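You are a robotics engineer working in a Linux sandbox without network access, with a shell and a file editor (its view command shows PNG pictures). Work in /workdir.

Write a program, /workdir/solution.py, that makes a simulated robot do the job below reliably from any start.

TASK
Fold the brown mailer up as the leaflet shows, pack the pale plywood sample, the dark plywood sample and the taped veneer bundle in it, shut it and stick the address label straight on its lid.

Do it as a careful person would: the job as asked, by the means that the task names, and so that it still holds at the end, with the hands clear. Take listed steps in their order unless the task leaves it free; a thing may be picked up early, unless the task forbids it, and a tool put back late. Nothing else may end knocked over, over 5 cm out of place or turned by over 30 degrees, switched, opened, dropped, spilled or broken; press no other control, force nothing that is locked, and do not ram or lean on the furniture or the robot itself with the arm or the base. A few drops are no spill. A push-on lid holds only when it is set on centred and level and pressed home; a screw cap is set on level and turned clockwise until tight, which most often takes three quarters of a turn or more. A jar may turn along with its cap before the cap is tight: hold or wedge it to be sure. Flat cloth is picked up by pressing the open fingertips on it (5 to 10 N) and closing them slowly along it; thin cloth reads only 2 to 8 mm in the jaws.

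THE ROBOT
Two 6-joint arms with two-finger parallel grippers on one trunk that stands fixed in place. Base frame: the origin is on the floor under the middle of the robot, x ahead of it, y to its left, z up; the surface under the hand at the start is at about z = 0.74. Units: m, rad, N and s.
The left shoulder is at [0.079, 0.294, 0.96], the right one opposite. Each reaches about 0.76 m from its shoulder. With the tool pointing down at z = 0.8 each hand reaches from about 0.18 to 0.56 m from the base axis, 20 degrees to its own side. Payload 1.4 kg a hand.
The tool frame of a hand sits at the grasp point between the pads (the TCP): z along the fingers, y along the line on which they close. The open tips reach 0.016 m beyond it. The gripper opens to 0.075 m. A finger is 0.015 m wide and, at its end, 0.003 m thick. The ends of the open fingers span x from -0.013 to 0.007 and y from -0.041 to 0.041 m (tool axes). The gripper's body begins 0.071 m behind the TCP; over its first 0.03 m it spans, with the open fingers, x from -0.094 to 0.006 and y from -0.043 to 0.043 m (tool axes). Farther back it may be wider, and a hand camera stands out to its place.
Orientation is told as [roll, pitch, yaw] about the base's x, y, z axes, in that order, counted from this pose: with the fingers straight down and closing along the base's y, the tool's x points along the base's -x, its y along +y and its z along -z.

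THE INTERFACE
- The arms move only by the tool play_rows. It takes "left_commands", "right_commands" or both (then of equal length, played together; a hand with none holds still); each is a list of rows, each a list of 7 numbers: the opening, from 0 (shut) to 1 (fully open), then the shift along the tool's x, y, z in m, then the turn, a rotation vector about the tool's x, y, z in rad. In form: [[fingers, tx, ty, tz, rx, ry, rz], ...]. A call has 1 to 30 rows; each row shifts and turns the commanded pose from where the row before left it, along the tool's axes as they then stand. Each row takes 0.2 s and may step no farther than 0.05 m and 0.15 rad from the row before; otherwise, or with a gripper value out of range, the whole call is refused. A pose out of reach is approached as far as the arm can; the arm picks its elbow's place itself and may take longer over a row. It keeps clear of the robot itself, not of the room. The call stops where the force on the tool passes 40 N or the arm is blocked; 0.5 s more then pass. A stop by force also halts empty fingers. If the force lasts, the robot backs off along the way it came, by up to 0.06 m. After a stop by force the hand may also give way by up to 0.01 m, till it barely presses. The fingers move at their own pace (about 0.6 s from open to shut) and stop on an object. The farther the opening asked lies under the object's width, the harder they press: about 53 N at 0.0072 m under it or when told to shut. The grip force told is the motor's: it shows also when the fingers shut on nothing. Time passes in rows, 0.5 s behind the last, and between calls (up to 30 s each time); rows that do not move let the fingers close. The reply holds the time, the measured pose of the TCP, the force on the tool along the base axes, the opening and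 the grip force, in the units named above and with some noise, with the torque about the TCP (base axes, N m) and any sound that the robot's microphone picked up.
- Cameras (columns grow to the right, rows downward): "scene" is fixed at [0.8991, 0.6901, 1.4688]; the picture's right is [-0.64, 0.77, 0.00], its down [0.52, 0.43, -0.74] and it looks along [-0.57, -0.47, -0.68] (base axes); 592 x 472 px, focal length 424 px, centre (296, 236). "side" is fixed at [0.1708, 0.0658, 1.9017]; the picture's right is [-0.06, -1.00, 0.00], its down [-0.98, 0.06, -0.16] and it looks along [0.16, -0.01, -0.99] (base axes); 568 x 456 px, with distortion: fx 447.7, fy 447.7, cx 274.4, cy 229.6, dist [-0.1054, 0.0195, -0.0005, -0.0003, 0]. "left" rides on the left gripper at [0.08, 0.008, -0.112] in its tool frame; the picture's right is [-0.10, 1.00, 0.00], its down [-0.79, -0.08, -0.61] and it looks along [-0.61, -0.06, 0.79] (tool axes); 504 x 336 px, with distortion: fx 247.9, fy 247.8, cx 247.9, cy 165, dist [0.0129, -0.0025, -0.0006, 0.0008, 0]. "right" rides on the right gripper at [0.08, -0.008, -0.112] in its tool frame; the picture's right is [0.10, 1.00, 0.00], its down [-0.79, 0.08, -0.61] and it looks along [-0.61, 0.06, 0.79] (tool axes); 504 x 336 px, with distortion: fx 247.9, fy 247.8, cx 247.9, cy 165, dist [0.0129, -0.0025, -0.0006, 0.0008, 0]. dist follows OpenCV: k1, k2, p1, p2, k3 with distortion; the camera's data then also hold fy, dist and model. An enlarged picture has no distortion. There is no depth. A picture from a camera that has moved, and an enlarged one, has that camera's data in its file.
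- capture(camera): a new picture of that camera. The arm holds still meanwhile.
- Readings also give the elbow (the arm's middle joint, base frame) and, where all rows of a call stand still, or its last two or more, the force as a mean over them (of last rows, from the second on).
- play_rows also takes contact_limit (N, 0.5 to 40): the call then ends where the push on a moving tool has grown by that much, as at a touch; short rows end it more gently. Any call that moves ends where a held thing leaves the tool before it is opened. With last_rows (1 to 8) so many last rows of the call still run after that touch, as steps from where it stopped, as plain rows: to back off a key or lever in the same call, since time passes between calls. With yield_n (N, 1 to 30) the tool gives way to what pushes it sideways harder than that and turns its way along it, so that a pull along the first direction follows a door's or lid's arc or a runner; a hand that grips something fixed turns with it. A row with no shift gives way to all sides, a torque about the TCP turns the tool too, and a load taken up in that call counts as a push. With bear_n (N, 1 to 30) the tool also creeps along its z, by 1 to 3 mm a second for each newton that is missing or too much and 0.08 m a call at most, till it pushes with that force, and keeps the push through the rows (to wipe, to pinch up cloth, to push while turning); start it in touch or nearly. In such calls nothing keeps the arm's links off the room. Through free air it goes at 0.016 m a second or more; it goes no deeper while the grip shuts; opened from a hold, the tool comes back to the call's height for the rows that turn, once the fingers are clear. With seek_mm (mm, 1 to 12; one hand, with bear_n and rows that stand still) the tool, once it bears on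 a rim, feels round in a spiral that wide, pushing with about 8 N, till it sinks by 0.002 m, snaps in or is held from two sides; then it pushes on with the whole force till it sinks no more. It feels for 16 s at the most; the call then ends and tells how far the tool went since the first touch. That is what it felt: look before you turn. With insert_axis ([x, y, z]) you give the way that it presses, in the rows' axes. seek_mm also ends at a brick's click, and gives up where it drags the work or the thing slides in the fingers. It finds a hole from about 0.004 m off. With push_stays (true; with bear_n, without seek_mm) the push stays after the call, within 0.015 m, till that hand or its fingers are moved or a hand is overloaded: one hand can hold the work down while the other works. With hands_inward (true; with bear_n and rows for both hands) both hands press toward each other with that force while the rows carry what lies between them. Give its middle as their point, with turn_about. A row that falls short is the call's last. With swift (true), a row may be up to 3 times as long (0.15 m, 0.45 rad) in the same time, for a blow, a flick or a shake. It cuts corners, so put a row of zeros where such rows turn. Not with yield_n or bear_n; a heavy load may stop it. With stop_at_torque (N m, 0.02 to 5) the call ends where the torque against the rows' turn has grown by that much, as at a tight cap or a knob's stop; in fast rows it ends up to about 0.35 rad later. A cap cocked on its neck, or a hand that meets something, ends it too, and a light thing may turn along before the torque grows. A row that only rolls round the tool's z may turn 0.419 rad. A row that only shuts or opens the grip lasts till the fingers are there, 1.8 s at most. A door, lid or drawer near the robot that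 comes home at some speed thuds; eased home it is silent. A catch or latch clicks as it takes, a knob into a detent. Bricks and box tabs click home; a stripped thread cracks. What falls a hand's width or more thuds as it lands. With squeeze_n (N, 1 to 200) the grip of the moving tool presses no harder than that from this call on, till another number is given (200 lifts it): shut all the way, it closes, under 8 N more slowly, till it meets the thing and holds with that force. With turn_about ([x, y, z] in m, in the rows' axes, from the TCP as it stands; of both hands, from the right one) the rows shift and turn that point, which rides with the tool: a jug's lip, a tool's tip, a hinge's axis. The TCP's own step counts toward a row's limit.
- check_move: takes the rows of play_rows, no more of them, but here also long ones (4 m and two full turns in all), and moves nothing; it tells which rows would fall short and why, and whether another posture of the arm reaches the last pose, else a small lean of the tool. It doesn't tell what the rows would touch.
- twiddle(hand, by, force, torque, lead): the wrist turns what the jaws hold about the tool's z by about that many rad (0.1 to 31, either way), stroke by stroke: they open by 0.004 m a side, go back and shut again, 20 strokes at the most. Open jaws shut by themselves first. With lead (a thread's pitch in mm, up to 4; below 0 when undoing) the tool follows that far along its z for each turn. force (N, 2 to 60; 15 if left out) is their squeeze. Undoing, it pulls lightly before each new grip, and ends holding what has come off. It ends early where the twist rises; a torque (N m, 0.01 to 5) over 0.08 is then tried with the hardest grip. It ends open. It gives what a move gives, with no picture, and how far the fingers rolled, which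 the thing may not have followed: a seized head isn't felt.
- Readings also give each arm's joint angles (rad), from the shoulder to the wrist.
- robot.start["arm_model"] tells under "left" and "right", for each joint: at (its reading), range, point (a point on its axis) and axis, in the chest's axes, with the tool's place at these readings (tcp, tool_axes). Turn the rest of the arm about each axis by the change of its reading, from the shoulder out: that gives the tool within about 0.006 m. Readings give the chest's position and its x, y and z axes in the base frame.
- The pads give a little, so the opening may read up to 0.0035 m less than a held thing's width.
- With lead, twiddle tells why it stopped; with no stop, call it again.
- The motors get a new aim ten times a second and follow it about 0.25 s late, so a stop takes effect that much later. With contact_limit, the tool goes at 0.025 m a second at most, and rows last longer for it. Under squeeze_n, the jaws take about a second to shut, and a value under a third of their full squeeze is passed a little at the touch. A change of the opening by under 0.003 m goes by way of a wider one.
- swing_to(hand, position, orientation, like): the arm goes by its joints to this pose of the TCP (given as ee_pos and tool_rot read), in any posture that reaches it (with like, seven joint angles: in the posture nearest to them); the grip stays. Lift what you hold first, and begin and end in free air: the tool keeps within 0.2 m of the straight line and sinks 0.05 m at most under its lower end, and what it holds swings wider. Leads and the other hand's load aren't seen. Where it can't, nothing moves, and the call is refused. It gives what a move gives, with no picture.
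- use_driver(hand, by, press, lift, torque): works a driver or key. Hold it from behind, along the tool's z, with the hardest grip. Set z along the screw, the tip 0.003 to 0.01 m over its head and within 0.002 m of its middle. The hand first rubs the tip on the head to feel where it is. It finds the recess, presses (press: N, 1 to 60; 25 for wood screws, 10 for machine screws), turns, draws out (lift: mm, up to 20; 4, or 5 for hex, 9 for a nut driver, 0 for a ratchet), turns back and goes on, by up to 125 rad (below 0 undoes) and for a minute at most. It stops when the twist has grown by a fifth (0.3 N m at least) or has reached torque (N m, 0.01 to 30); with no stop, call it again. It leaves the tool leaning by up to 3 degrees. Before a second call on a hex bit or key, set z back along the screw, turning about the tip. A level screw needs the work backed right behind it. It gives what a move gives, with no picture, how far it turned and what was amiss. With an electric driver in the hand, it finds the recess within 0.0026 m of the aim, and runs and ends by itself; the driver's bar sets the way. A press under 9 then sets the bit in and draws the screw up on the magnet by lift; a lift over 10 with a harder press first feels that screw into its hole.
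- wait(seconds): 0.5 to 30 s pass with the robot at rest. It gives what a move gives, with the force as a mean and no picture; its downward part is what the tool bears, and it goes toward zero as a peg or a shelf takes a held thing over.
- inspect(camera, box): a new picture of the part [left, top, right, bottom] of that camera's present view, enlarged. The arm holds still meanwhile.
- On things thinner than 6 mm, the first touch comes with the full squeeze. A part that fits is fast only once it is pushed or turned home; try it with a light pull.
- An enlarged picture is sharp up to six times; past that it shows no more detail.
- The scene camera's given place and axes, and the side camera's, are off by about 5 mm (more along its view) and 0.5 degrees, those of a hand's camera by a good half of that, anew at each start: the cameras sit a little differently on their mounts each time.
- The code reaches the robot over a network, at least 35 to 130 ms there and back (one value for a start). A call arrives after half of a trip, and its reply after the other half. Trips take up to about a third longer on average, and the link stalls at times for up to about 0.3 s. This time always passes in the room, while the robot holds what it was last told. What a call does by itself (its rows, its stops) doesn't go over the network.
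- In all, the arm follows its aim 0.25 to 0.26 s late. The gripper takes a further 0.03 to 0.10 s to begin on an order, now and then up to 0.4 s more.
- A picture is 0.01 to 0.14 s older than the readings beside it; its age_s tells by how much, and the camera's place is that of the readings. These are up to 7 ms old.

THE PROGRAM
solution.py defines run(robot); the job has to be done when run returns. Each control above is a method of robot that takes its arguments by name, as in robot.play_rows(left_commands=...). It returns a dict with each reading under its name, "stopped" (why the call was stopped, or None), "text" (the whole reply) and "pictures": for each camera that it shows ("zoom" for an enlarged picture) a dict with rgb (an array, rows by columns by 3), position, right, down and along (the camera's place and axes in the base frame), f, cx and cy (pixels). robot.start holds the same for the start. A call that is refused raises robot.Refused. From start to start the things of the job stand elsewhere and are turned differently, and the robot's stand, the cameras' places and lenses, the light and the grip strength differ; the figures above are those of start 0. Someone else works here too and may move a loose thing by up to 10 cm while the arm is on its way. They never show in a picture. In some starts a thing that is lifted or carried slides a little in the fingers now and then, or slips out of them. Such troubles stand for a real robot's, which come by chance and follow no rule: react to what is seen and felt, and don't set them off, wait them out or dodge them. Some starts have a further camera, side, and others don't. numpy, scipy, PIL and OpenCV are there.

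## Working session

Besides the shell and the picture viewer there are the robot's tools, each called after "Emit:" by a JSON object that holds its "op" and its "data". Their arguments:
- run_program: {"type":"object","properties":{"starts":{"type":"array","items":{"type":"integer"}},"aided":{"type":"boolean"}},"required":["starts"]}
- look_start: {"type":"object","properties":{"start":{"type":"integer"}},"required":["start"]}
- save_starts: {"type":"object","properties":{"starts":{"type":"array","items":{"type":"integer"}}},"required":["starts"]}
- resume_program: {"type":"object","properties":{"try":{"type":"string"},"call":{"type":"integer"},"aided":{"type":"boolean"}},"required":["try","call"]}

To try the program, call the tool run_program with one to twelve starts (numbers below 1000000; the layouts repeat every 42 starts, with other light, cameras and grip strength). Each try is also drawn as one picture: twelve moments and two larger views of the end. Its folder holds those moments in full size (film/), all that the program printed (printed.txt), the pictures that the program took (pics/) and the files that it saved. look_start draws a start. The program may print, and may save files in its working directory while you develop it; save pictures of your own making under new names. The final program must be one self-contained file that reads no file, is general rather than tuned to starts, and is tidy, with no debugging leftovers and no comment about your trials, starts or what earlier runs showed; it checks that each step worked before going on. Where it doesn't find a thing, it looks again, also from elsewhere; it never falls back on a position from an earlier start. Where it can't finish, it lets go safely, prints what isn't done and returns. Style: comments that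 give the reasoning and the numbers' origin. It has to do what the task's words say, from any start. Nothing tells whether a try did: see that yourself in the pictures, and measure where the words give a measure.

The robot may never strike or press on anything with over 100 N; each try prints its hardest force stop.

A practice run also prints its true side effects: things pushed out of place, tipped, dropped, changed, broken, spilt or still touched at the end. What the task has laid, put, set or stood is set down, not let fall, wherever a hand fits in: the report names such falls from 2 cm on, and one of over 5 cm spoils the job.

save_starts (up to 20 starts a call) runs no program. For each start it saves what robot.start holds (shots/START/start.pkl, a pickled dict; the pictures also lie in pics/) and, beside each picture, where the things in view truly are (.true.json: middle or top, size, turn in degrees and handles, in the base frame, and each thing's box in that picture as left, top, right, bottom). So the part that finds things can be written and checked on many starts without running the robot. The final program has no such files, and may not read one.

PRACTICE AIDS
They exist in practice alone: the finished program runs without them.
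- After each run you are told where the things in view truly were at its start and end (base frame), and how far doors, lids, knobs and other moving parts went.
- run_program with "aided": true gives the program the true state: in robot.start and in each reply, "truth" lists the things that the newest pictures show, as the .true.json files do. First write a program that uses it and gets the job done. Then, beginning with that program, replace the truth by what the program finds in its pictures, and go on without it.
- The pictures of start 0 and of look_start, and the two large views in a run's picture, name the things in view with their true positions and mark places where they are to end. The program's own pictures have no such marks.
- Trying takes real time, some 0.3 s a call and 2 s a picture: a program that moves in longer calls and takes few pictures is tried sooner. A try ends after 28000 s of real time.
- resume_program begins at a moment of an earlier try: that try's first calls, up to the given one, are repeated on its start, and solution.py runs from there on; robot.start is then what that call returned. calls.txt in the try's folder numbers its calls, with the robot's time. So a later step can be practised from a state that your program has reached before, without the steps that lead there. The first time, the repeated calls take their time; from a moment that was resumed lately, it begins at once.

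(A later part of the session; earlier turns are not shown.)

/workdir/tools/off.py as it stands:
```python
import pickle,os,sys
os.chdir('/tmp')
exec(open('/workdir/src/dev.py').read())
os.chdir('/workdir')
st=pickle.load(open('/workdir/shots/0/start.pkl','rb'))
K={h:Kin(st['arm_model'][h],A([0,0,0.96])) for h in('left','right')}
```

```bash
cd /workdir; cat src/plan.py src/x16.py
```

```text
# ---- room for the hands ----
def half_planes(poly):
    hull=cv2.convexHull(A(poly,np.float32))[:,0]; d=np.roll(hull,-1,0)-hull; n=d[:,::-1]*[1,-1]/norm(d,axis=1)[:,None]
    return n.astype(np.float32),(n*hull).sum(1).astype(np.float32)
SIDES={n:half_planes(p[3]) for n,p in PANELS.items()}
# a finger as balls: x, z, radius (half its thickness there)
FINGER=A([(x,z,r) for z,r,xs in((6,2,(5,-9)),(-4,2.7,(4,-7,-16)),(-14,3.7,(3,-10,-22)),(-27,6.3,(1,-14,-28)),(-41,9.5,(-2,-20,-36)),(-55,11.5,(-5,-28,-52,-76))) for x in xs])
BODY=A([(x,y,-76,14) for x in(-80,-56,-32,-8) for y in(-31,0,31)]+[(-44,0,z,32) for z in(-108,-140,-172)]+[(82,0,-114,22),(50,0,-121,12),(20,0,-125,12)],float)
FOREARM=np.linspace(0,1,6)[:,None]; MOTOR=A([[45],[68]])
RADIUS=np.r_[FINGER[:,2],FINGER[:,2],BODY[:,3],[34]*len(MOTOR),[38]*len(FOREARM)].astype(np.float32)
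BEHIND=TIP[2]-np.r_[FINGER[:,1],FINGER[:,1],BODY[:,2],[-180]*len(MOTOR),[-250]*len(FOREARM)]
WANT=np.clip(.11*BEHIND,1,20).astype(np.float32)
BULK=BEHIND>50
def balls(h,q,opening):
    p,R,O,W=fk(h,q); f=np.vstack([np.c_[FINGER[:,0],s*(opening/2+FINGER[:,2]),FINGER[:,1]] for s in(1,-1)]+[BODY[:,:3]])
    return np.concatenate([p[...,None,:]+f@np.swapaxes(R,-1,-2),O[...,4:5,:]-h*MOTOR*W[...,4:5,:],O[...,2:3,:]+FOREARM*(O[...,3:4,:]-O[...,2:3,:])],-2).astype(np.float32)
class Block:
    def __init__(s,centre,yaw,half): s.c=A(centre,np.float32); s.R=rot(Z,yaw).astype(np.float32); s.half=A(half,np.float32)
    def away(s,P): return norm(np.maximum(np.abs((P-s.c)@s.R)-s.half,0),axis=-1)
ROBOT=[Block([0,0,885],0,[180,420,60])]
def room(b,B,ang,touch=(),detail=False,metric=False):
    """the least clearance of each set of balls B, as a share of what is wanted; the finger ends may touch the panels in touch"""
    gaps={'table':B[...,2]-TABLE,'robot':np.where(BEHIND<200,ROBOT[0].away(B),999),**{n:k.away(B) for n,k in b.blocks.items()}}; P=B.reshape(-1,3).T
    for n,(R,t) in fold(ang).items():
        side,reach=SIDES[n]; W=b.M@R@np.c_[np.r_[side.T,[0*reach]],Z]; d=W.T.astype(np.float32)@P-((b.c+b.M@t)@W+[*reach,1.5]).astype(np.float32)[:,None]
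        gaps[n]=(np.sqrt(np.maximum(d[:-1].max(0),0)**2+d[-1]**2)-1.5).reshape(B.shape[:-1])
    for n in gaps.keys()&touch: gaps[n][...,BEHIND<touch[n]]=999
    if metric: return np.minimum.reduce(list(gaps.values())).min(-1)
    if detail: return {n:(round(float(((g-RADIUS)/WANT).min()),1),int(BEHIND[((g-RADIUS)/WANT).argmin()])) for n,g in gaps.items() if ((g-RADIUS)/WANT).min()<1}
    return ((np.minimum.reduce(list(gaps.values()))-RADIUS)/WANT).min(-1)
def apart(B,C):
    """the gap between each arm B[k] and the other arm C"""
    if not B.size: return np.zeros(B.shape[:-2])
    B=B[...,BULK,:]; C=C[BULK]; d=(B*B).sum(-1)[...,None]+(C*C).sum(-1)-2*B@C.T
    return (np.sqrt(np.maximum(d,0))-RADIUS[BULK,None]-RADIUS[BULK]).min((-1,-2))
def cramp(share): return np.where(share<.3,np.inf,4*np.maximum(1.3-share,0)**2)
def crowd(gap): return np.where(gap<25,np.inf,(np.maximum(70-gap,0)/25)**2)
def rate(b,h,p,R,opening,ang,touch=(),pt=TIP):
    """joint angles, balls and cost of poses with the tool point pt at p; the cost is infinite where the arm can't be"""
    R=b.M@R; q,m=ik(h,b.c+p@b.M.T-R@pt-b.arm[h].cal[25:28],R); qr=q-b.arm[h].cal[:6]; m=deg(np.minimum(np.minimum(qr-LIM[:,0],LIM[:,1]-qr).min(-1),m+.05))
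    ok=m>4; B=np.zeros((len(q),len(RADIUS),3),np.float32); cost=np.full(len(q),np.inf)
    if ok.any(): B[ok]=balls(h,q[ok],opening)+b.arm[h].cal[25:28].astype(np.float32); cost[ok]=cramp(room(b,B[ok],ang,touch))+(np.maximum(18-m[ok],0)/10)**2
    return q,B,cost
POSES=A([aim(t,az,r) for t in range(0,85,12) for az in np.arange(0,360,360/max(1,round(30*np.sin(rad(t))))) for r in range(0,360,15)])
class Stage:
    """a place of the finger tips, the creases' angles at that moment, and how much of the fingers may touch which panels"""
    fresh=False
    def __init__(s,p,ang,touch=(),opening=0,like=None): s.p=A(p,float); s.ang=ang; s.touch=touch; s.opening=opening; s.like=like
    def place(s,R): return s.p+0*R[:,0],s.like(R) if s.like else np.zeros(len(R))
END=A([(x,y*r,z,r) for x,z,r in [(5,13.5,1.4),(-2,13.5,1.4),*FINGER[:14]] for y in(1,-1)],np.float32)
class Contact(Stage):
    """the shut fingers lie against the outer face of panel n at its point x, y, or gap short of it, with their tip or else their flank"""
    def __init__(s,n,x,y,ang,gap=0,also=(),most=13):
        s.R,t=fold(ang)[n]; s.at=A([x,y,0]); s.n=s.R[:,2]; s.gap=gap; s.most=most
        Stage.__init__(s,s.R@s.at+t,ang,{k:60 for k in(n,*also)})
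    def off(s,R):
        L=(s.at+(END[:,:3]-TIP)@np.swapaxes(s.R.T@R,1,2)).astype(np.float32).reshape(-1,3); r=np.tile(END[:,3],len(R))
        over=np.any([(SIDES[k][0]@L[:,:2].T-SIDES[k][1][:,None]).max(0)<r for k in s.touch],0)
        return np.where(over,L[:,2]+r,0).reshape(len(R),-1).max(1,initial=0)
    def place(s,R): off=s.off(R); return s.p-(off+s.gap)[:,None]*s.n,np.where(off<s.most,(np.maximum(off-4,0)/(.3*s.most))**2,np.inf)
class Posed(Stage):
    """a stage of a few fixed ways of doing a step; goals has one goal for each way"""
    def __init__(s,goals,ang,touch=(),like=0): s.goals=goals; s.p=goals[0].p; s.ang=ang; s.touch=touch; s.opening=goals[0].g; s.like=like
def choices(b,h,stages):
    """for each stage the goals that this hand can take, their balls and cost, and the cost of coming from each goal of the stage before"""
    out=[]; before=None
    for s in stages:
        if isinstance(s,Posed): R=A([g.R for g in s.goals]); p=A([g.p+g.R@(TIP-g.pt) for g in s.goals]); like=s.like+np.zeros(len(R))
        else: R=POSES[ik(h,b.c+b.M@s.p-b.M@POSES@TIP,b.M@POSES)[1]>0]; p,like=s.place(R) if len(R) else(R[:,0],A([]))
        k=np.flatnonzero(like<np.inf); q,B,c=rate(b,h,p[k],R[k],s.opening,s.ang,s.touch); c+=like[k]; keep=np.argsort(c)[:min(400,(c<np.inf).sum())]
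        if not len(keep): return None
        k,q=k[keep],q[keep]; goals=[s.goals[i] if isinstance(s,Posed) else G(p[i],R[i],s.opening) for i in k]; step=None
        if s.fresh and before: step=np.zeros((len(before[0]),len(k)))
        elif before:
            turn=deg(np.arccos(np.clip((before[1].reshape(-1,9)@R[k].reshape(-1,9).T-1)/2,-1,1)))
            step=np.where(before[0][:,None]==k,0,np.inf) if isinstance(s,Posed) else np.where(turn<33,turn/30+(turn/25)**2,np.inf)
            swing=np.abs(before[2][:,None]-q[:,3:]).max(-1); step+=np.where(swing<1.2,(np.maximum(swing-.4,0)/.25)**2,np.inf)
        out.append((goals,B[keep],c[keep],step)); before=k,R[k],q[:,3:]
    return out
def chain(options,other=None,held=99):
    """the cheapest way through the stages (Viterbi): its cost and the goal at each"""
    total=None; back=[]
    for i,(_,B,c,step) in enumerate(options):
        if step is not None: t=total[:,None]+step; back.append(t.argmin(0)); c=c+t.min(0)
        if other is not None and i<held: ok=c<np.inf; c=c.copy(); c[ok]+=crowd(apart(B[ok],other))
        total=c
    way=[total.argmin()]
    for j in back[::-1]: way.append(j[way[-1]])
    return total.min(),[o[0][i] for o,i in zip(options,way[::-1])]
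SPOTS=A([(x,y,4.5) for x in(-66,-44,-22,0,22,44,66) for y in(-44,-22,0,22,33,44)])
LEAN=A([aim(t,az,r) for t in(0,14,26,36,46,52) for az in range(0,360,15) for r in(0,180) if t or not r]); LEANS={o:LEAN for o in(40,56,72)}
def holders(b,h,stages,near,most=40):
    """ways for a hand to press on the base through these stages, the better and unlike ones first"""
    found=[]; angs=list({str(s.ang):s.ang for s in stages}.values()); angs.sort(key=lambda a:-sum(a.values())); angs.append({n:a+20*(n[1:] in('fe','be') and a>45) for n,a in angs[0].items()}); tips=A([b.c+b.M@s.p for s in stages],np.float32)
    for o,R in LEANS.items():
        p=np.repeat(SPOTS,len(R),0); R=np.tile(R,(len(SPOTS),1,1)); q,B,c=rate(b,h,p,R,o,angs[0],{'base':20}); worst=np.zeros(len(c))
        c+=near(p,o)+(1+R[:,2,2])*8; ok=np.flatnonzero(c<np.inf)
        c[ok]+=(np.maximum(110-(norm(B[ok][:,BULK,None]-tips,axis=-1).min(-1)-RADIUS[BULK]).min(-1),0)/25)**2; ok=ok[np.argsort(c[ok])[:500]]
        for ang in angs: worst[ok]=np.maximum(worst[ok],cramp(room(b,B[ok],ang,{'base':20})))
        found+=[(c[i]+2*worst[i],G(p[i],R[i],o),B[i]) for i in ok if worst[i]<np.inf]
    out=[]
    for f in sorted(found,key=lambda f:f[0]):
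        if all(np.abs(f[2]-e[2])[BEHIND<200].max()>45 for e in out): out.append(f)
        if len(out)==most: break
    return out
class Handle:
    """a grip from above on the front wall or a back ear, by which that wall is set to the angles up"""
    def __init__(s,n,up,x,y,beta,cam): s.n,s.up,s.x,s.y,s.beta,s.cam=n,up,x,y,beta,cam; s.wall='fw' if n=='fw' else 'bw'
    def __repr__(s): return f'{s.n}/{s.x},{s.y}/{s.beta}/{s.cam}'
    def goal(s,ang,o=0,back=0,F=(0,0,0)):
        k=-1 if s.n=='fw' else 1; R,t=fold(ang)[s.n]; Q=rot(R[:,2],np.sign(s.x)*s.beta)@frame(-k*R[:,1],s.cam*R[:,0])
        g=G(R@[s.x,k*s.y,1.5]+t-back*Q[:,2],Q,o,F); g.handle=s; return g
    def states(s,ang):
        """the creases' angles on the way up"""
        steps=int(abs(s.up[s.wall]-ang[s.wall])/18)+1
        return [bent(ang,**{k:ang[k]+(a-ang[k])*i/steps for k,a in s.up.items()}) for i in range(steps+1)]
    def eased(s,ang):
        """the angles through which the wall is let back to where it will rest"""
        top=bent(ang,**s.up)
        if s.n=='fw': return [bent(top,fw=min(top['fw'],max(ang['fw'],87)))]*3
        return [bent(top,bw=a) for a in np.linspace(top['bw'],max(ang['bw'],sprung(top['bw'])),3)]
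    def path(s,ang,o=3):
        """pairs of goal and angles: above the grip, at it, up with the wall, and away again"""
        A0,*rest=s.states(ang)
        return [(s.goal(A0,28,d),A0) for d in(55,0)]+[(s.goal(e,o),e) for e in rest]+[(s.goal(e,28,55),e) for e in s.eased(ang)[::2]]
def handle_stages(ang,n,up):
    if n=='fw': spots=[(x,98,abs(x)/40-.8) for x in(-62,-32,32,62)]; betas=range(-50,51,10); upright=0
    else: s=1 if n[0]=='r' else -1; spots=[(s*132,98,0),(s*142,96,.2),(s*143,83,.5)]; upright=(ang['bw']+up['bw'])/2-90; betas=range(-130,31,8)
    ways,like=zip(*[(Handle(n,up,x,y,beta,cam),k+((beta-upright)/40)**2) for x,y,k in spots for beta in betas for cam in(1,-1) if abs(beta-upright)<60]); paths=[w.path(ang) for w in ways]
    return [Posed([p[i][0] for p in paths],e,{n:60},A(like)/len(paths[0])) for i,(_,e) in enumerate(paths[0])]
def handles(b,h,stages,n,up,most=30):
    """ways for a hand to hold the mailer from above by its front wall or a back ear, through these stages"""
    own=handle_stages(b.ang,n,up); rated=[rate(b,h,A([g.p for g in s.goals]),A([g.R for g in s.goals]),s.opening,s.ang,s.touch) for s in own]
    B=rated[-3][1]; c=rated[-3][2].copy(); worst=np.max([r[2] for r in rated],0); ok=np.flatnonzero(worst<np.inf)
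    if not len(ok): return []
    for ang in {str(s.ang):s.ang for s in stages}.values(): c[ok]=np.maximum(c[ok],cramp(room(b,B[ok],bent(ang,**up),{n:60})))
    c+=worst+own[0].like*len(own)
    return [(c[i],own[-3].goals[i],B[i]) for i in np.argsort(c)[:most] if c[i]<np.inf]
def by_front(angle): return 'fw',{'fw':angle,'tilt':0}
def by_ear(n,angle=90): return n,{'bw':angle,n:88}
def team(b,stages,near,best=(np.inf,),held=99):
    """which hand works and in what poses, and how the other holds the base down"""
    for h in NAME:
        options=choices(b,h,stages)
        if not options: continue
        alone=chain(options)[0]
        if alone>=best[0]: continue
        for c,g,B in holders(b,-h,stages[:held],near) if callable(near) else handles(b,-h,stages,*near):
            if c+alone>=best[0]: break
            total,Rs=chain(options,B,held)
            if c+total<best[0]: best=c+total,h,g,stages,Rs
    return best
def travel(b,h,g,opening=None,load=0):
    """takes a hand to a goal in free air: straight by the joints if that is clear, else by way of one or two other postures"""
    a=b.arm[h]; R=b.M@g.R if isinstance(g,G) else None; o=a.g if opening is None else opening; rng=np.random.default_rng(0)
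    q1=g if R is None else a.solve(b.c+b.M@g.p-R@g.pt,R,ik(h,b.c+b.M@g.p-R@g.pt,R)[0])[0]; other=b.balls(-h)
    def free(Q):
        B=balls(h,Q+a.cal[:6],max(o,a.g))+a.cal[25:28].astype(np.float32); share=np.minimum(room(b,B,b.ang),apart(B,other)/45)
        if load:
            p,R,_,_=fk(h,Q+a.cal[:6]); L=(p+R@TIP+a.cal[25:28]).astype(np.float32)[...,None,:]+0*B; share=np.minimum(share,(room(b,L,b.ang,metric=True)-load)/10)
        return share
    ends=free(A([a.q,q1])); u=np.linspace(0,1,17)[1:-1,None,None]
    def clear(q0,q1,s0,s1):
        far=want*2.5*np.abs(q1-q0).max(-1); need=np.minimum(np.minimum(s0-.1+u[...,0]*far,s1-.1+(1-u[...,0])*far),want)
        return (free(q0+u*(q1-q0))>=need).all(0)
    d=lambda p,q:norm(p-q,axis=-1); way=None
    for want in(1.6,1.1,.7):
        if clear(a.q[None],q1[None],*ends)[0]: way=[q1]; break
        V=np.clip(a.q+rng.random((500,1))*(q1-a.q)+rng.normal(0,1,(500,6))*rng.uniform(.1,.7,(500,1))-[0,.2,.2,0,0,0],LIM[:,0]+.1,LIM[:,1]-.1)
        V=V[free(V)>want][:160]; first=clear(a.q,V,ends[0],2); last=clear(V,q1,2,ends[1])
        pairs=sorted((d(a.q,V[i])+d(V[i],V[j])+d(V[j],q1)+.3*(i!=j),i,j) for i in np.flatnonzero(first) for j in np.flatnonzero(last))
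        way=next(([V[i],V[j],q1] for _,i,j in pairs[:150] if i==j or clear(V[i][None],V[j][None],2,2)[0]),None)
        if way: break
    else: raise Short(f'no way {NAME[h]} {ends} {first.sum()} {last.sum()}')
    b.joints({h:way},o)
LK=open('looks.pkl','wb')
def survey(b):
    """finds the blank, learns the arms' errors from it, and maps the table"""
    b.set(400,0,-90); b.joints({h:AWAY for h in NAME},75); views=[snap(b,c) for c in b.fixed]; pose,score,n=find_flat(views); b.box(); log('POSE',pose-[*b.c[:2],b.yaw],round(score,2),n); pose=A([*b.c[:2],b.yaw])
    for c,v in zip(b.fixed,views): b.fixed[c]=sight(v,pose,np.diag(1/v.spread**2),16)[0]; v.R,v.p=v.moved(b.fixed[c])
    b.blocks['far']=Block([840,0,880],0,[300,900,140]); key=str(START%42)
    for h,a in b.arm.items():
        own=[]
        if key in CALS: a.cal=A(CALS[key][h])
        for q in LOOKS if key not in CALS else LOOKS[[0,2]]:
            b.joints({h:q}); own.append(snap(b,NAME[h]))
            if key not in CALS: learn(a,own[-1],pose)
        for v in own: v.R,v.p=true_camera(h,v.q,v.play,a.cal)
        b.joints({h:AWAY}); views+=own+list(gazes(b,[(400,-430*h),(520,-330*h)],430)); b.joints({h:AWAY})
    if key not in CALS: pickle.dump({h:b.arm[h].cal for h in NAME},open('cal.pkl','wb'))
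    del b.blocks['far']; found=find_samples(views,footprint(b,5)); label,score=find_label(views); log('FOUND',found,label,score)
    if len(found)<3 or score<1: raise Short('the samples and the label were not all found')
    for n,(p,_) in zip(SAMPLES,found): note(b,n,p)
    note_label(b,label); known=footprint(b,12)|np.any([k.away(GRID*[1,1,0]+k.c*Z)<(45 if n=='feeder' else 20) for n,k in b.blocks.items()],0); b.blocks['clutter']=Clutter(views,known); park(b)
def note_label(b,pose):
    c=A([*pose[:2],LABEL_Z]); b.things['label']=A(pose); b.blocks['label']=Block(c,pose[2],[45,57,10]); b.blocks['feeder']=Block([*(c+38*rot(Z,pose[2])@Y)[:2],777],pose[2],[72,71,44])
def retreat(b):
    """after a step has gone wrong, each hand near the mailer stops pressing, lets go and draws back along its fingers"""
    for h in NAME:
        if norm(b.at(h)[:2])>300 or b.at(h)[2]>260: continue
        a=b.arm[h]; g=b.goal(h).but(p=b.at(h),F=0*Z,g=min(75,a.opening+14*(a.opening>1)))
        for e,k in((g,dict(squeeze_n=200)),(backed(b,h,g,70),dict(v=20))):
            try: b.go({h:e},**k)
            except Short: pass
    b.held={}; park(b)
def look(b):
    guess=dict(pose=(*b.c[:2],b.yaw),step=getattr(b,'step',None)); cams=[c for c in('side','scene','left','right') if c in b.cams or c=='scene']; seen=set(); pics=[]
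    for c in cams:
        pic=snap(b,c,(b.c+outline_of(b.ang)[::4]@b.M.T)[:,None].repeat(6,1).reshape(-1,3)+np.tile(45*np.r_[np.eye(3),-np.eye(3)],(len(outline_of(b.ang)[::4]),1))).pic
        seen|={t['name'] for t in b.last.get('truth',[])}; pics.append({**pic,'cam':c,'rgb':cv2.imencode('.png',pic['rgb'])[1]})
    b.box(); log('ANG',b.last['t'],A([*b.c[:2],b.yaw]).round(),{k:round(v) for k,v in b.ang.items() if abs(v)>2})
    pickle.dump(dict(t=b.last['t'],pics=pics,guess=guess,th=b.th,ang=b.ang,seen=seen,fixed=b.fixed,blocks={n:(k.c,k.R,k.half) for n,k in b.blocks.items() if n!='clutter'},packed=b.packed,arm={h:dict(a.state(),qm=a.qm) for h,a in b.arm.items()}),LK); LK.flush()
def swept(b,way,grow):
    """the cells that the mailer passes over on this way, and those within grow of where it ends"""
    return np.any([footprint(moved(b,p),22) for p in way]+[footprint(moved(b,way[-1]),grow)],0)
def lying_in(b,cells): return [n for n in SAMPLES if n not in b.packed and cells[b.blocks[n].away(GRID+(TABLE+9)*Z)==0].any()]
def spare_places(b,n,used):
    """free places on the table for sample n, on its own side and off the cells in used"""
    gap=np.minimum(cv2.distanceTransform((~used).astype(np.uint8),cv2.DIST_L2,5),cv2.distanceTransform(b.blocks['clutter'].table&~footprint(b,15),cv2.DIST_L2,5)-2)*CELL
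    side=np.sign(b.things[n][1]-b.c[1]); cells=GRID[::4,::4].reshape(-1,3)+(TABLE+9)*Z; free=np.min([lookup(gap,cells)]+[k.away(cells)-22 for m,k in b.blocks.items() if m!=n],0)
    cost=np.where((free>52)&(cells[:,1]*side>0),norm((cells[:,:2]-[380,side*450])/[100,110],axis=1)**2+(np.maximum(75-free,0)/20)**2,np.inf)
    return [((*cells[i,:2],yaw),0,cost[i]) for i in np.argsort(cost)[:8] if cost[i]<8 for yaw in(0,60,120)]
def plan_step(b,op,parts):
    """the cheapest of these parts of a step: its cost, its name and the work, ready to be done"""
    works={n:op(b,n) for n in parts}; cost,n=min((next(w),n) for n,w in works.items()); return cost,n,works[n]
def restage(b,op,parts,good,cost):
    """slides the mailer to where the arms can do a step better, after setting aside the samples in the way; False if there's no such place"""
    best=min(cost-2,30),None; began=time.process_time()
    for way in routes(b):
        if time.process_time()-began>(60 if best[1] is None and cost==np.inf else 20): break
        used=swept(b,way,75); aside=lying_in(b,used)*(op is not pack) or lying_in(b,swept(b,way,22)); c=moved(b,way[-1]); c.blocks={n:k for n,k in b.blocks.items() if n not in aside}
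        if(len(way)==1 and not aside)or not all(spare_places(b,n,used) for n in aside): continue
        there=plan_step(c,op,parts)[0]; log('  there',way[-1],aside,round(there,1))
        if there<best[0]: best=there,way,used,aside
        if there<good: break
    if best[1] is None: return False
    _,way,used,aside=best
    for n in sorted(aside,key=lambda n:-abs(b.things[n][1])): transfer(b,n,spare_places(b,n,used))
    if len(way)>1: park(b); slide(b,way)
    park(b); look(b); return True
def perform(b,op,parts,good):
    for moves in range(5):
        cost,n,work=plan_step(b,op,parts); log('cost',n,round(cost,1)); b.step=op.__name__,n
        if cost<good or moves==4 or op is label or not restage(b,op,parts,good,cost): break
    if cost==np.inf: raise Short('the arms find no way')
    next(work,None)
def posed(b,**k): c=copy.copy(b); c.ang=bent(b.ang,**k); return c
def front_wall(b,n): return push(b,(front_pushes(b,g) for g in(144,140,136)),near_hinge,most=9,dwell=10)
def back_ear(b,n): return push(b,[flat_ear_pushes(posed(b,fw=100),n)],by_front(100),18,3,dwell=8,lift=34)
def front_ear(b,n): return push(b,[ear_pushes(posed(b,fw=87),n,136)],by_front(87),20,3,dwell=8)
def wing(b,n): return push(b,[wing_pushes(b,n)],by_front(88),16,4,dwell=12)
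def tuck(b,n): return twist(b,'tf',tuck_ways(),[[{'tf':g,'l':-8},{'l':0,'tf':.6*g-3}] for g in(95,88,80)],press=3)
def pack(b,n):
    low=[np.sign(x) for x,_,z in b.packed.values() if z<10]; slots=[(30*s,3,0) for s in(1,-1) if s not in low]
    if len(low)==len(b.packed): slots+=[(30*s,21,3) for s in low]+[(0,21,0)]*(len(low)==2)
    places=[(b.world(x,4,90),z,c) for x,z,c in slots]; cost=plan_transfer(b,n,places)[0]; awkward=cost>12 and min(c.min() for _,c in takes(b,n).values())>1; yield 11 if awkward else cost
    if awkward: return transfer(b,n,spare_places(b,n,footprint(b,90)))
    b.packed[n]=transfer(b,n,places); del b.blocks[n]
def shut(b,n):
    """the shut mailer can't be slid any more, so it has to stand well for the label too"""
    c=posed(b,l=90,tf=90); work=close(b); cost=plan_label(c,20,0,66.5)[0]; yield cost if cost==np.inf else max(next(work),cost/2)
    next(work,None)
def label(b,n):
    yield 0
    gaze(b,RIGHT,A([*b.things['label'][:2],LABEL_Z]),230); v=[snap(b,'right')]; p,score=find_label(v); p,share=fit_label(v,p); log('LABEL',p,score,share); note_label(b,p); stick(b,20,0,66.5); b.stuck=True
def under(**least): return lambda b:[n for n in least if b.ang[n]<least[n]]
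STEPS=[('crease the front wall',under(fw=14),lambda b,n:raise_by_ear(b,n,10),6),
       ('raise the front wall',under(fw=66),front_wall,12),
       ('fold the back ears',under(rbe=68,lbe=68),back_ear,4.5),
       ('raise the back wall',lambda b:['rbe','lbe']*(b.ang['bw']<36),lambda b,n:erect(b,n),13),
       ('fold the front ears',under(rfe=66,lfe=66),front_ear,6),
       ('raise the sides',under(row=15,low=15),lambda b,n:raise_flap(b,n[0]),5),
       ('roll the sides in',under(row=84,low=84),lambda b,n:roll(b,n[0]),6.5),
       ('fold the wings',lambda b:under(rlw=91,llw=91)(b)*(b.ang['l']<50),wing,8),
       ('pack the samples',lambda b:[n for n in SAMPLES if n not in b.packed],pack,12),
       ('fold the tuck flap',under(tf=38),tuck,9),
       ('shut the lid',under(l=84),shut,7),
       ('stick the label',lambda b:[] if hasattr(b,'stuck') else['label'],label,99)]
def run(robot):
    b=Rig(robot); tries={}
    try: survey(b); look(b)
    except Short as e: return log('FAIL',e)
    while time.process_time()<420:
        name,parts,op,good=next(((name,todo(b),op,good) for name,todo,op,good in STEPS if todo(b)),[None]*4); key=name,len(parts or'')
        if name is None or tries.get(key)==3: break
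        tries[key]=tries.get(key,0)+1; log('STEP',name,b.last['t'])
        try: perform(b,op,parts,good); park(b)
        except Short as e: log('RETRY',e); retreat(b)
        look(b)
    log('FAIL' if name else'END',name,list(tries.values())); pause(b,5); look(b)
```

```bash
cd /workdir; sed -n 1,215p src/ops.py
```

```text
STIFF={'fw':.45,'bw':.5,'l':.45,'tf':.43,'fe':.145,'be':.145,'ow':.3,'wt':.3,'iw':.3,'lw':.27}
def stiffness(n): return STIFF.get(n) or STIFF[n[1:]]
def moment(n,th,rest): return 1000*stiffness(n)*rad(max(0,min(th-rest,.36*th+10)))
def sprung(th): return max(0,min(.6*th,.75*(th-18)))
def bent(ang,**k): return dict(ang,**k)
class Hinge:
    """the crease of panel n, abreast of its point x, y"""
    def __init__(s,ang,n,x,y):
        parent,at,out,_=PANELS[n]; R,t=fold(ang)[parent]; s.r=(A([x,y])-at)@out; s.name=n; s.x,s.y=x,y
        s.c=R@[*(A([x,y])-s.r*A(out)),1.5]+t; s.e=R@[*out,0]; s.n=R[:,2]
    def out(s,th): return s.e*np.cos(rad(th))+s.n*np.sin(rad(th))
    def at(s,th,r,off): return s.c+r*s.out(th)-(off+1.5)*s.out(th+90)
    def polar(s,p,off):
        a,b=(p-s.c)@s.e,(p-s.c)@s.n; r=np.hypot(a,b); return (deg(np.arctan2(b,a)+np.arcsin(min(1,(off+1.5)/r)))+90)%360-90,r
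def between(x,xs,Rs):
    u=np.interp(x,xs,range(len(xs))); i=min(int(u),len(xs)-2); return Rs[i]@expm((u-i)*logm(Rs[i].T@Rs[i+1]))
def grab(b,h,w,N=12):
    """takes hold of a handle, sets its wall upright and leans on it"""
    (above,_),(at,_),*way=w.path(b.ang,0)[:-2]; travel(b,h,above,28); b.go({h:at},v=14); b.grip(h,0,hold=3,squeeze_n=50); b.show('grab',[h]); b.held[h]=w,dict(b.ang)
    if w.n=='fw': return b.go({h:[at.but(g=0,F=-6*Z),way[-1][0].but(F=-N*Z)]},v=8,w=.06,tag='handle')
    for g,ang in way:
        th=ang['bw']; _,y,z=g.p-[0,61.5,1.5]; M=moment('bw',th,b.ang['bw'])+30*np.cos(rad(th))-80; down=np.clip(M/max(-y,1),4,11 if y<2 else 5)
        b.go({h:g.but(F=[0,-np.clip((M+down*y)/z,0,.35*down+1.5),-down])},v=6,w=.06,tag='erect')
    if N: b.go({h:g.but(F=-N*Z)},tag='handle',hold=1)
def backed(b,h,g,far):
    """the goal g drawn back along the fingers, or more upward where the arm can't follow that"""
    home=b.M.T@unit([60,-300*h,TABLE]-b.c); ways=[g.by(*far*unit(d)) for d in(-g.R[:,2],Z-g.R[:,2],Z,Z+.5*home,Z+home)]; R=b.M@g.R
    return max(ways,key=lambda e:min(.05,b.arm[h].solve(b.c+b.M@e.p-R@e.pt,R,ik(h,b.c+b.M@e.p-R@e.pt,R)[0])[1]))
def hold(b,h,g,N=19):
    if hasattr(g,'handle'): return grab(b,h,g.handle)
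    travel(b,h,backed(b,h,g,45),g.g); b.go({h:g.by(0,0,10)}); b.go({h:g.by(0,0,0)},v=6); b.go({h:g.but(F=-N*Z)},tag='hold')
def unhold(b,h,far=45,fast=False):
    """a wall that nothing holds fast is eased back to where it rests, since it overshoots if it snaps back"""
    if h in b.held:
        w,before=b.held.pop(h); angs=w.eased(before)[:1 if fast else 3]
        b.go({h:[w.goal(e,F=-3*Z) for e in angs]},v=7,w=.07,tag='ease'); b.go({h:w.goal(angs[-1],28)},rows=4,squeeze_n=200); return b.go({h:w.goal(angs[-1],28,55)},v=20)
    g=b.goal(h).but(F=0*Z); b.go({h:[g,backed(b,h,g,far)]})
def park(b,*hands):
    for h in hands or sorted(NAME,key=lambda h:-b.at(h)[2]):
        if np.abs(b.arm[h].q-WATCH).max()>.001: travel(b,h,WATCH,75)
        if b.arm[h].astray or np.abs(b.arm[h].qm-b.arm[h].q).max()>.02: b.anchor(h)
def sweep(b,h,p,Rs,offs,rest,step,most):
    """carries the finger round the crease. The arm is soft, so it leans on with most of the crease's force, and adds what its lag shows to be missing"""
    H=p.H; aimed=None; th=p.ths[0]; extra=0; along=lambda a,v:np.interp(a,p.ths,v); shift=lambda a:A([along(a,v) for v in p.shifts.T])
    for i in range(24):
        th,r=H.polar(b.at(h)-shift(th if aimed is None else aimed),along(th+step/2,offs))
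        if th>p.ths[-1]-2: break
        if aimed is not None:
            lag=aimed-th
            if extra>=most and lag>.8*asked: break
            extra=np.clip(extra+.02*most*(lag-1)*r/50,-.3*most,most)
        aimed=min(th+step,p.ths[-1]+2); asked=aimed-th; mid=(th+2*aimed)/3; want=along(aimed,p.radii)
        F=(.75*moment(H.name,aimed,rest)/want+extra)*(H.out(mid+90)-H.out(mid)*np.tan(rad(12*np.clip((r-want)/5+1,0,1.6))))
        b.go({h:G(H.at(aimed,r+np.clip(want-r,-5,3),along(aimed,offs))+shift(aimed),between(aimed,p.ths,Rs),0,F)},v=8,tag=f'{H.name}{th:.0f}r{r:.0f}x{extra:.0f}')
    return th
class Push:
    """a fold by one finger tip: the way in, the sweep from first to goal with the tip at the panel's points spot(angle), and the way back out"""
    def __init__(s,b,n,spot,first,goal,enter,leave,also=(),along=lambda th:{}):
        s.H=Hinge(b.ang,n,*spot(first)); s.k=len(enter); s.ths=np.linspace(first,goal,int((goal-first)/24)+2); s.axis=np.cross(s.H.e,s.H.n)
        hinges=[Hinge(bent(b.ang,**along(th)),n,*spot(th)) for th in s.ths]; s.radii=[e.r for e in hinges]; s.shifts=A([e.c-s.H.c for e in hinges])
        s.after=bent(b.ang,**{n:max(sprung(goal),b.ang[n]) if goal>100 else goal-6}); back=np.linspace(goal,s.after[n],4)[1:]
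        at=lambda th,gap,where:Contact(n,*where,bent(b.ang,**{n:th},**along(th)),gap,also,most=np.interp(th,[60,110],[30,13]) if also else 13)
        s.stages=enter+[at(th,0,spot(th)) for th in s.ths]+[at(th,gap,spot(goal)) for th,gap in zip(back,(1,2,10))]+leave(s.after)
def plan_push(b,pushes,near):
    best=(np.inf,)
    for p in pushes: best=team(b,p.stages,(lambda P,o:near(P,o,p)) if callable(near) else near,best)
    if len(best)==1: return best
    return *best,[p for p in pushes if p.stages is best[3]][0]
def pause(b,seconds):
    while seconds>0: b.last={**b.last,**b.r.wait(seconds=min(30,seconds))}; seconds-=30
    b.truth()
def push(b,pushes,near,step=11,most=7,dwell=0,lift=0):
    plan=(np.inf,)
    for ways in pushes:
        if len(plan)==1: plan=plan_push(b,ways,near)
    yield plan[0]
    cost,h,g,stages,goals,p=plan; n=p.H.name; rest=b.ang[n]; j=p.k+len(p.ths); log('plan',n,round(cost,1),NAME[h],p.H.x,'hold',getattr(g,'handle',g.p),g.R[:,2].round(1),g.g)
    travel(b,h,goals[0],0); hold(b,-h,g)
    if lift: e=g.handle.goal(bent(b.ang,fw=84)); b.go({-h:[e,e.by(0,0,lift)]},v=8,w=.07,tag='lift')
    for i,(s,e) in enumerate(zip(stages[1:p.k+1],goals[1:]),1):
        if lift and i==p.k: b.go({-h:[g.handle.goal(bent(b.ang,fw=87)),g.but(g=0,F=-12*Z)]},v=6,w=.07,tag='lower')
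        if e.p[2]<9 and not isinstance(s,Contact): b.exact(h,e,1.5,v=15,tag='in')
        else: b.go({h:e.but(F=.6*s.n*moment(n,s.ang[n],rest)/norm(e.p-p.H.c)) if isinstance(s,Contact) else e},v=10 if isinstance(s,Contact) else 20,tag='in')
    sweep(b,h,p,[e.R for e in goals[p.k:j]],[s.off(e.R[None])[0] for s,e in zip(stages[p.k:j],goals[p.k:])],rest,step,most)
    pause(b,dwell); b.show('top'); F=b.goal(h).F
    b.go({h:[e.but(F=u*norm(F)*s.n) for e,s,u in zip(goals[j:j+3],stages[j:],(.35,.12,0))]},v=9,tag='out'); b.go({h:goals[j+3:]},v=25); unhold(b,-h)
def front_pushes(b,goal=140):
    r=b.ang['fw']; a=bent(b.ang,fw=max(r,14)); out=[]
    for x in(45,-45,22,-22,68,-68):
        enter=[Stage([x,-142,60],b.ang),Stage([x,-138,8],b.ang),Stage([x,-119,6.5+max(0,r-20)*.6],a,{'fw':12})] if r<40 else [Stage([x,-135,80],b.ang),Contact('fw',x,-108,b.ang,14)]
        out.append(Push(b,'fw',lambda th:(x,np.interp(th,[32,70,100,140],[-114,-108,-108,-114])),max(r+8,32) if r<40 else r,goal,enter,lambda e:[Stage([x,-105,100],e)]))
    return out
def flat_ear_pushes(b,n,goal=145):
    s=1 if n[0]=='r' else -1; r=b.ang[n]; out=[]
    for y in(88,):
        enter=[Stage([s*190,y,60],b.ang),Stage([s*176,y,11],b.ang),Stage([s*145,y,11],bent(b.ang,**{n:max(r,25)}),{n:30})]
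        out.append(Push(b,n,lambda th:(s*np.interp(th,[30,70],[143,145]),y),max(r+8,30),goal,enter,lambda e:[Stage([s*135,y,100],e)]))
    return out
def plan_erect(b,n):
    """the wrist can't follow the wall through a right angle, so it takes two or three strokes"""
    for stroke in(60,52,44):
        ang=bent(b.ang,fw=87,tilt=0); stages=[]; starts=[]
        while ang['bw']<47:
            top=min(90,ang['bw']+stroke); more=handle_stages(ang,*by_ear(n,top)); more[0].fresh=True; starts.append(len(stages)); stages+=more; ang=bent(ang,bw=sprung(top))
        plan=team(b,stages,by_front(87))
        if plan[0]<25: return *plan[:3],[plan[4][i] for i in starts]
    return np.inf,
def erect(b,n,dwell=14):
    """raises the back wall by its ear n while the other hand holds the front wall"""
    plan=plan_erect(b,n); yield plan[0]
    cost,h,g,strokes=plan; log('plan erect',round(cost,1),NAME[h],[e.handle for e in strokes],'hold',g.handle); travel(b,h,strokes[0],28); hold(b,-h,g); guess=bent(b.ang,fw=87,tilt=0)
    for e in strokes:
        b.ang=dict(guess); grab(b,h,e.handle,0); pause(b,dwell); b.show('top'); unhold(b,h); guess['bw']=sprung(e.handle.up['bw'])
    unhold(b,-h)
def ear_pushes(b,n,goal=150):
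    """the finger slides down the ear as it folds it, which draws the wall in; a level finger would push the wall back out"""
    s=1 if n[0]=='r' else -1; k=1 if n[1]=='b' else -1; r=b.ang[n]; out=[]
    for y in((80,) if k>0 else(88,98)):
        H=Hinge(b.ang,n,s*150,k*y); clear=lambda e:Stage(H.at(e[n],H.r+12,28)+45*Z,e)
        out.append(Push(b,n,lambda th:(s*150,k*np.interp(th,[70,goal],[y,75])),r,goal,[clear(b.ang),Contact(n,s*150,k*y,b.ang,16)],lambda e:[clear(e)]))
    return out
def near_hinge(P,o,p):
    d=P-p.H.c; lever=np.abs(d@p.axis)/o; return np.where(lever<1.65,7*lever**2,np.inf)+norm(d[:,:2],axis=1)/80+abs(o-60)/20
def ear_pose(way,t,o,y,F=0,bend=0):
    s,k,cam,beta=way; out=k*Y; R0=frame(-Z*np.cos(rad(beta))-cam*X*np.sin(rad(beta)),cam*X); Q=rot(rot(k*X,t)@Y,-s*bend); crease=A([s*100,k*y,1.5])
    return G(crease+Q@[s*22,0,1.2+5*np.sin(rad(beta))],Q@rot(k*X,t)@R0,o,-F*Z,TIP-Y*np.sign(R0[:,1]@out)*(o/2+1.2))
def ear_stages(b,n,top):
    k=1 if n=='bw' else -1; rest=b.ang[n]; t0=max(-2.4,rest-20); ways=[(s,k,cam,beta) for s in(1,-1) for cam in(1,-1) for beta in(20,26,32,38)]; like=A([((w[3]-28)/12)**2+b.shun.get(w[:3],0) for w in ways])
    touch={e+p:45 for e in'rl' for p in(n[0]+'e','ow','lw')}; stages=[Posed([ear_pose(w,t0,70,58).by(0,0,45+rest*.6) for w in ways],b.ang,touch,like)]
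    return ways,stages+[Posed([ear_pose(w,t,o,y) for w in ways],bent(b.ang,**{n:max(rest,t+rest-max(t0,0))}),touch) for t,o,y in[(t0,70,58)]+[(t,55,63) for t in np.linspace(t0,top,5)[1:]]]
def plan_ear(b,n):
    best=(np.inf,)
    for top in(60,50,40):
        ways,stages=ear_stages(b,n,top); k=ways[0][1]; plan=team(b,stages,lambda P,o:norm((P-[0,k*30,0])[:,:2],axis=1)/60+abs(o-56)/20)
        if plan[0]+(60-top)/4<best[0]: best=plan[0]+(60-top)/4,plan[1],plan[2],ways[stages[0].goals.index(plan[4][0])],top
        if best[0]<(70-top)/4+2: break
    return best
def take_ear(b,h,way,rest,top):
    """pinches an ear up off the table, clamps it edge to edge and tilts it, and its wall with it, to top"""
    a=b.arm[h]; P=lambda *e:ear_pose(way,*e); up=rot(way[1]*X,rest)@Z
    for i,dip in enumerate((-3.6,-2.5,-4.1,-3)):
        t=dip if rest<5 else rest-4
        b.go({h:P(t,69,58).by(*12*up)}); b.exact(h,P(t,69,57).by(0,0,4),v=5); b.go({h:P(t,69,57,6)},rows=2)
        b.go({h:P(t,60,58,8)},rows=2,squeeze_n=10); b.go({h:P(t,62,58,8).but(g=52)},tag='shut'); t+=7
        b.go({h:P(t,a.opening,121-a.opening,8).but(g=50)},w=.035,tag='tilt'); b.go({h:P(t,55,64.6,5).but(g=43)},rows=3,hold=1,squeeze_n=35,tag='clamp')
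        for goal in np.linspace(t,top,int((top-t)/15)+2)[1:]:
            if a.opening<49: break
            b.go({h:P(goal,55,64.6-goal/20,5).but(g=43).by(0,0,goal/40)},w=.05,tag='tilt'); t=goal
        log('EAR',i,a.opening)
        if a.opening>49: return
        drop_ear(b,h,way,t,20)
    b.shun[way[:3]]=b.shun.get(way[:3],0)+3; raise Short('ear slips')
def drop_ear(b,h,way,t,far=55):
    if b.arm[h].opening>49: b.go({h:ear_pose(way,t,55,64.6,0,13).but(g=43).by(0,0,1.5)},w=.07,tag='bend')
    e=ear_pose(way,t,62,63,0,13*(b.arm[h].opening>49)).by(0,0,1.5); b.go({h:e},squeeze_n=200,tag='open'); b.go({h:e.but(p=e.p-20*e.R[:,2])},v=8,tag='off'); b.go({h:e.but(p=e.p-far*e.R[:,2])})
def raise_by_ear(b,n,dwell=20):
    plan=plan_ear(b,n); yield plan[0]
    cost,h,g,way,top=plan; log('plan ear',n,round(cost,1),NAME[h],way,top,'hold',g.p,g.R[:,2].round(1),g.g); rest=b.ang[n]
    travel(b,h,ear_pose(way,0,70,58).by(0,0,45+rest*.6),70); hold(b,-h,g); take_ear(b,h,way,rest,top); pause(b,dwell); t=.55*top-3
    b.go({h:ear_pose(way,t,55,63,2).but(g=43).by(0,0,1.5)},w=.07,tag='back'); drop_ear(b,h,way,t); unhold(b,-h)
def some(P): return P[np.linspace(0,len(P)-1,5).astype(int)]
def haul(b,P):
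    """slides the flat blank along the poses P by one of its ears"""
    best=(np.inf,)
    for n in('bw','fw'):
        ways,stages=ear_stages(b,n,max(12,b.ang[n]+10)); last=stages[-1]
        for h in NAME:
            cost=lambda b,s:rate(b,h,A([g.p+g.R@(TIP-g.pt) for g in s.goals]),A([g.R for g in s.goals]),s.opening,s.ang,s.touch)
            c=stages[0].like+np.max([cost(b,s)[2] for s in stages],0)
            if c.min()>=best[0]: continue
            qs,_,cs=zip(*[cost(moved(b,p),last) for p in some(P)])
            c=c+np.max([*cs,cost(moved(b,P[-1]),stages[0])[2]],0)+np.where(np.abs(np.diff(qs,axis=0)).max((0,2))>1.5,np.inf,0)
            if c.min()<best[0]: best=c.min(),h,ways[c.argmin()],b.ang[n]
    yield best[0]
    cost,h,way,rest=best; top=max(12,rest+10); log('plan haul',round(cost,1),NAME[h],way,P[0],P[-1]); travel(b,h,ear_pose(way,0,70,58).by(0,0,45+rest*.6),70); take_ear(b,h,way,rest,top)
    g=ear_pose(way,top-4,55,64).but(g=43).by(0,0,4); b.go({h:[b.into(g,p) for p in P]},v=15,w=.07,tag='haul',tries=0); b.set(*P[-1]); drop_ear(b,h,way,top-8)
def moved(b,pose): c=copy.copy(b); c.set(*pose); return c
RAISE=((15,4,4,45,55,1.2),(35,6,6,45,55,1.5),(60,7,6,45,55,1.7),(80,7,6,45,55,2),(90,8,7,45,55,2.5))
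ROLL=((90,28,12,42,55,3),(90,52,13,38,48,3.5),(90,74,13,35,40,4),(90,90,15,33,32,5),(90,90,35,35,22,4.5),(90,90,55,39,12,4),(90,89,72,43,4,3.5),(90,78,93,45,0,3.5),(90,74,104,45,0,3))
class Flap:
    """stages of a hand at side flap n. The inner finger pushes the inner wall at r from its crease, and the outer finger comes to back the outer wall"""
    def __init__(s,b,n,handle):
        s.n=n; s.s=1 if n=='r' else -1; s.ways=[(beta,cam,y) for beta in(0,10,20,30,40) for cam in(-1,1) for y in(0,-12,-22)]; s.stages=[]; s.now=bent(b.ang,**handle[1])
    def add(s,x,z,t,o,ang,F=(0,0)):
        goals=[]
        for beta,cam,y in s.ways:
            R=rot(Y,s.s*t)@rot(X,beta)@frame(-Z,cam*Y); goals.append(G([s.s*x,y,z],R,o,[s.s*F[0],0,F[1]],TIP-Y*np.sign(s.s*R[0,1])*o/2))
        s.stages.append(Posed(goals,ang,{s.n+k:70 for k in('ow','wt','iw','fe','be')},A([(beta/30)**2+abs(y+10)/24 for beta,_,y in s.ways])/10))
    def push(s,ow,wt,iw,r,t,f,gap=0):
        ang=bent(s.now,**{s.n+k:a for k,a in zip(('ow','wt','iw'),(ow,wt,iw))}); R,t0=fold(ang)[s.n+'iw']; x,_,z=(R@[s.s*(173.1+r),0,-1.5-gap]+t0)*[s.s,1,1]
        s.add(x,z,t,(ow>85)*np.clip((105-x)/np.cos(rad(t)),0,75),ang,f*(R[:,2]*[s.s,1,1])[::2])
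def raise_flap(b,n,lift=34):
    """the mailer is lifted by its front wall, so that a finger gets under the flat flap"""
    handle=by_front(87); f=Flap(b,n,handle); x,_,z=on(f.now,n+'iw',f.s*235.8,0,0)*[f.s,1,1]; z=max(12,z-20)
    for e in((x+30,z+45,50),(x+20,z+2,55),(x-14,z,55)): f.add(*e,0,f.now)
    for e in RAISE[:3]: f.push(*e)
    f.push(28,3,3,45,55,0); f.push(28,3,3,90,55,0,8); plan=team(b,f.stages,handle); yield plan[0]
    cost,h,g,_,goals=plan; log('plan raise',n,round(cost,1),NAME[h],'hold',g.handle)
    travel(b,h,goals[0],0); hold(b,-h,g); g=g.but(g=0); b.go({-h:[g,g.by(0,0,lift)]},v=8,tag='lift')
    b.go({h:goals[1]},v=15); b.go({h:goals[2]},v=6,tag='under'); b.go({-h:[g,g.but(F=-13*Z)],h:goals[3]},v=6,tag='lower')
    b.go({h:goals[4:6]},v=10,tag='raise'); b.go({h:goals[6:]},v=15,tag='out'); unhold(b,-h)
REROLL=((90,72,56,45,18,4),(90,78,72,45,8,4))+ROLL[-2:]
def roll_stages(b,n,handle,dr=-12):
    f=Flap(b,n,handle); ow,wt,iw=(b.ang[n+k] for k in('ow','wt','iw'))
    if wt<25:
        f.push(ow,wt,iw,90,55,0,15); f.push(ow,wt,iw,45,55,0,15)
        for e in RAISE:
            if e[0]>ow: f.push(*e)
        for e in ROLL: f.push(*e[:3],e[3]+dr*(e[2]<60),*e[4:])
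    else:
        for th,r,t,o,back,F in((ow,50,55,75,60,0),(ow,50,55,75,10,0),((ow+90)/2,48,55,75,0,1.5),(90,46,55,75,0,3),(90,42,40,68,0,3)):
            ang=bent(f.now,**{n+'ow':th}); x,_,z=on(ang,n+'ow',f.s*(103.3+r),0,0)*[f.s,1,1]+rot(Y,t)@[-o,0,back]; f.add(x,z,t,o,ang,-F*A([np.sin(rad(th)),-np.cos(rad(th))]))
        f.push(90,wt+5,iw+5,45,27,3)
        for e in REROLL: f.push(*e)
    ang=f.stages[-1].ang; f.add(94,20,0,14,ang); f.add(88,85,0,24,ang); f.add(97.5,80,0,0,ang)
```

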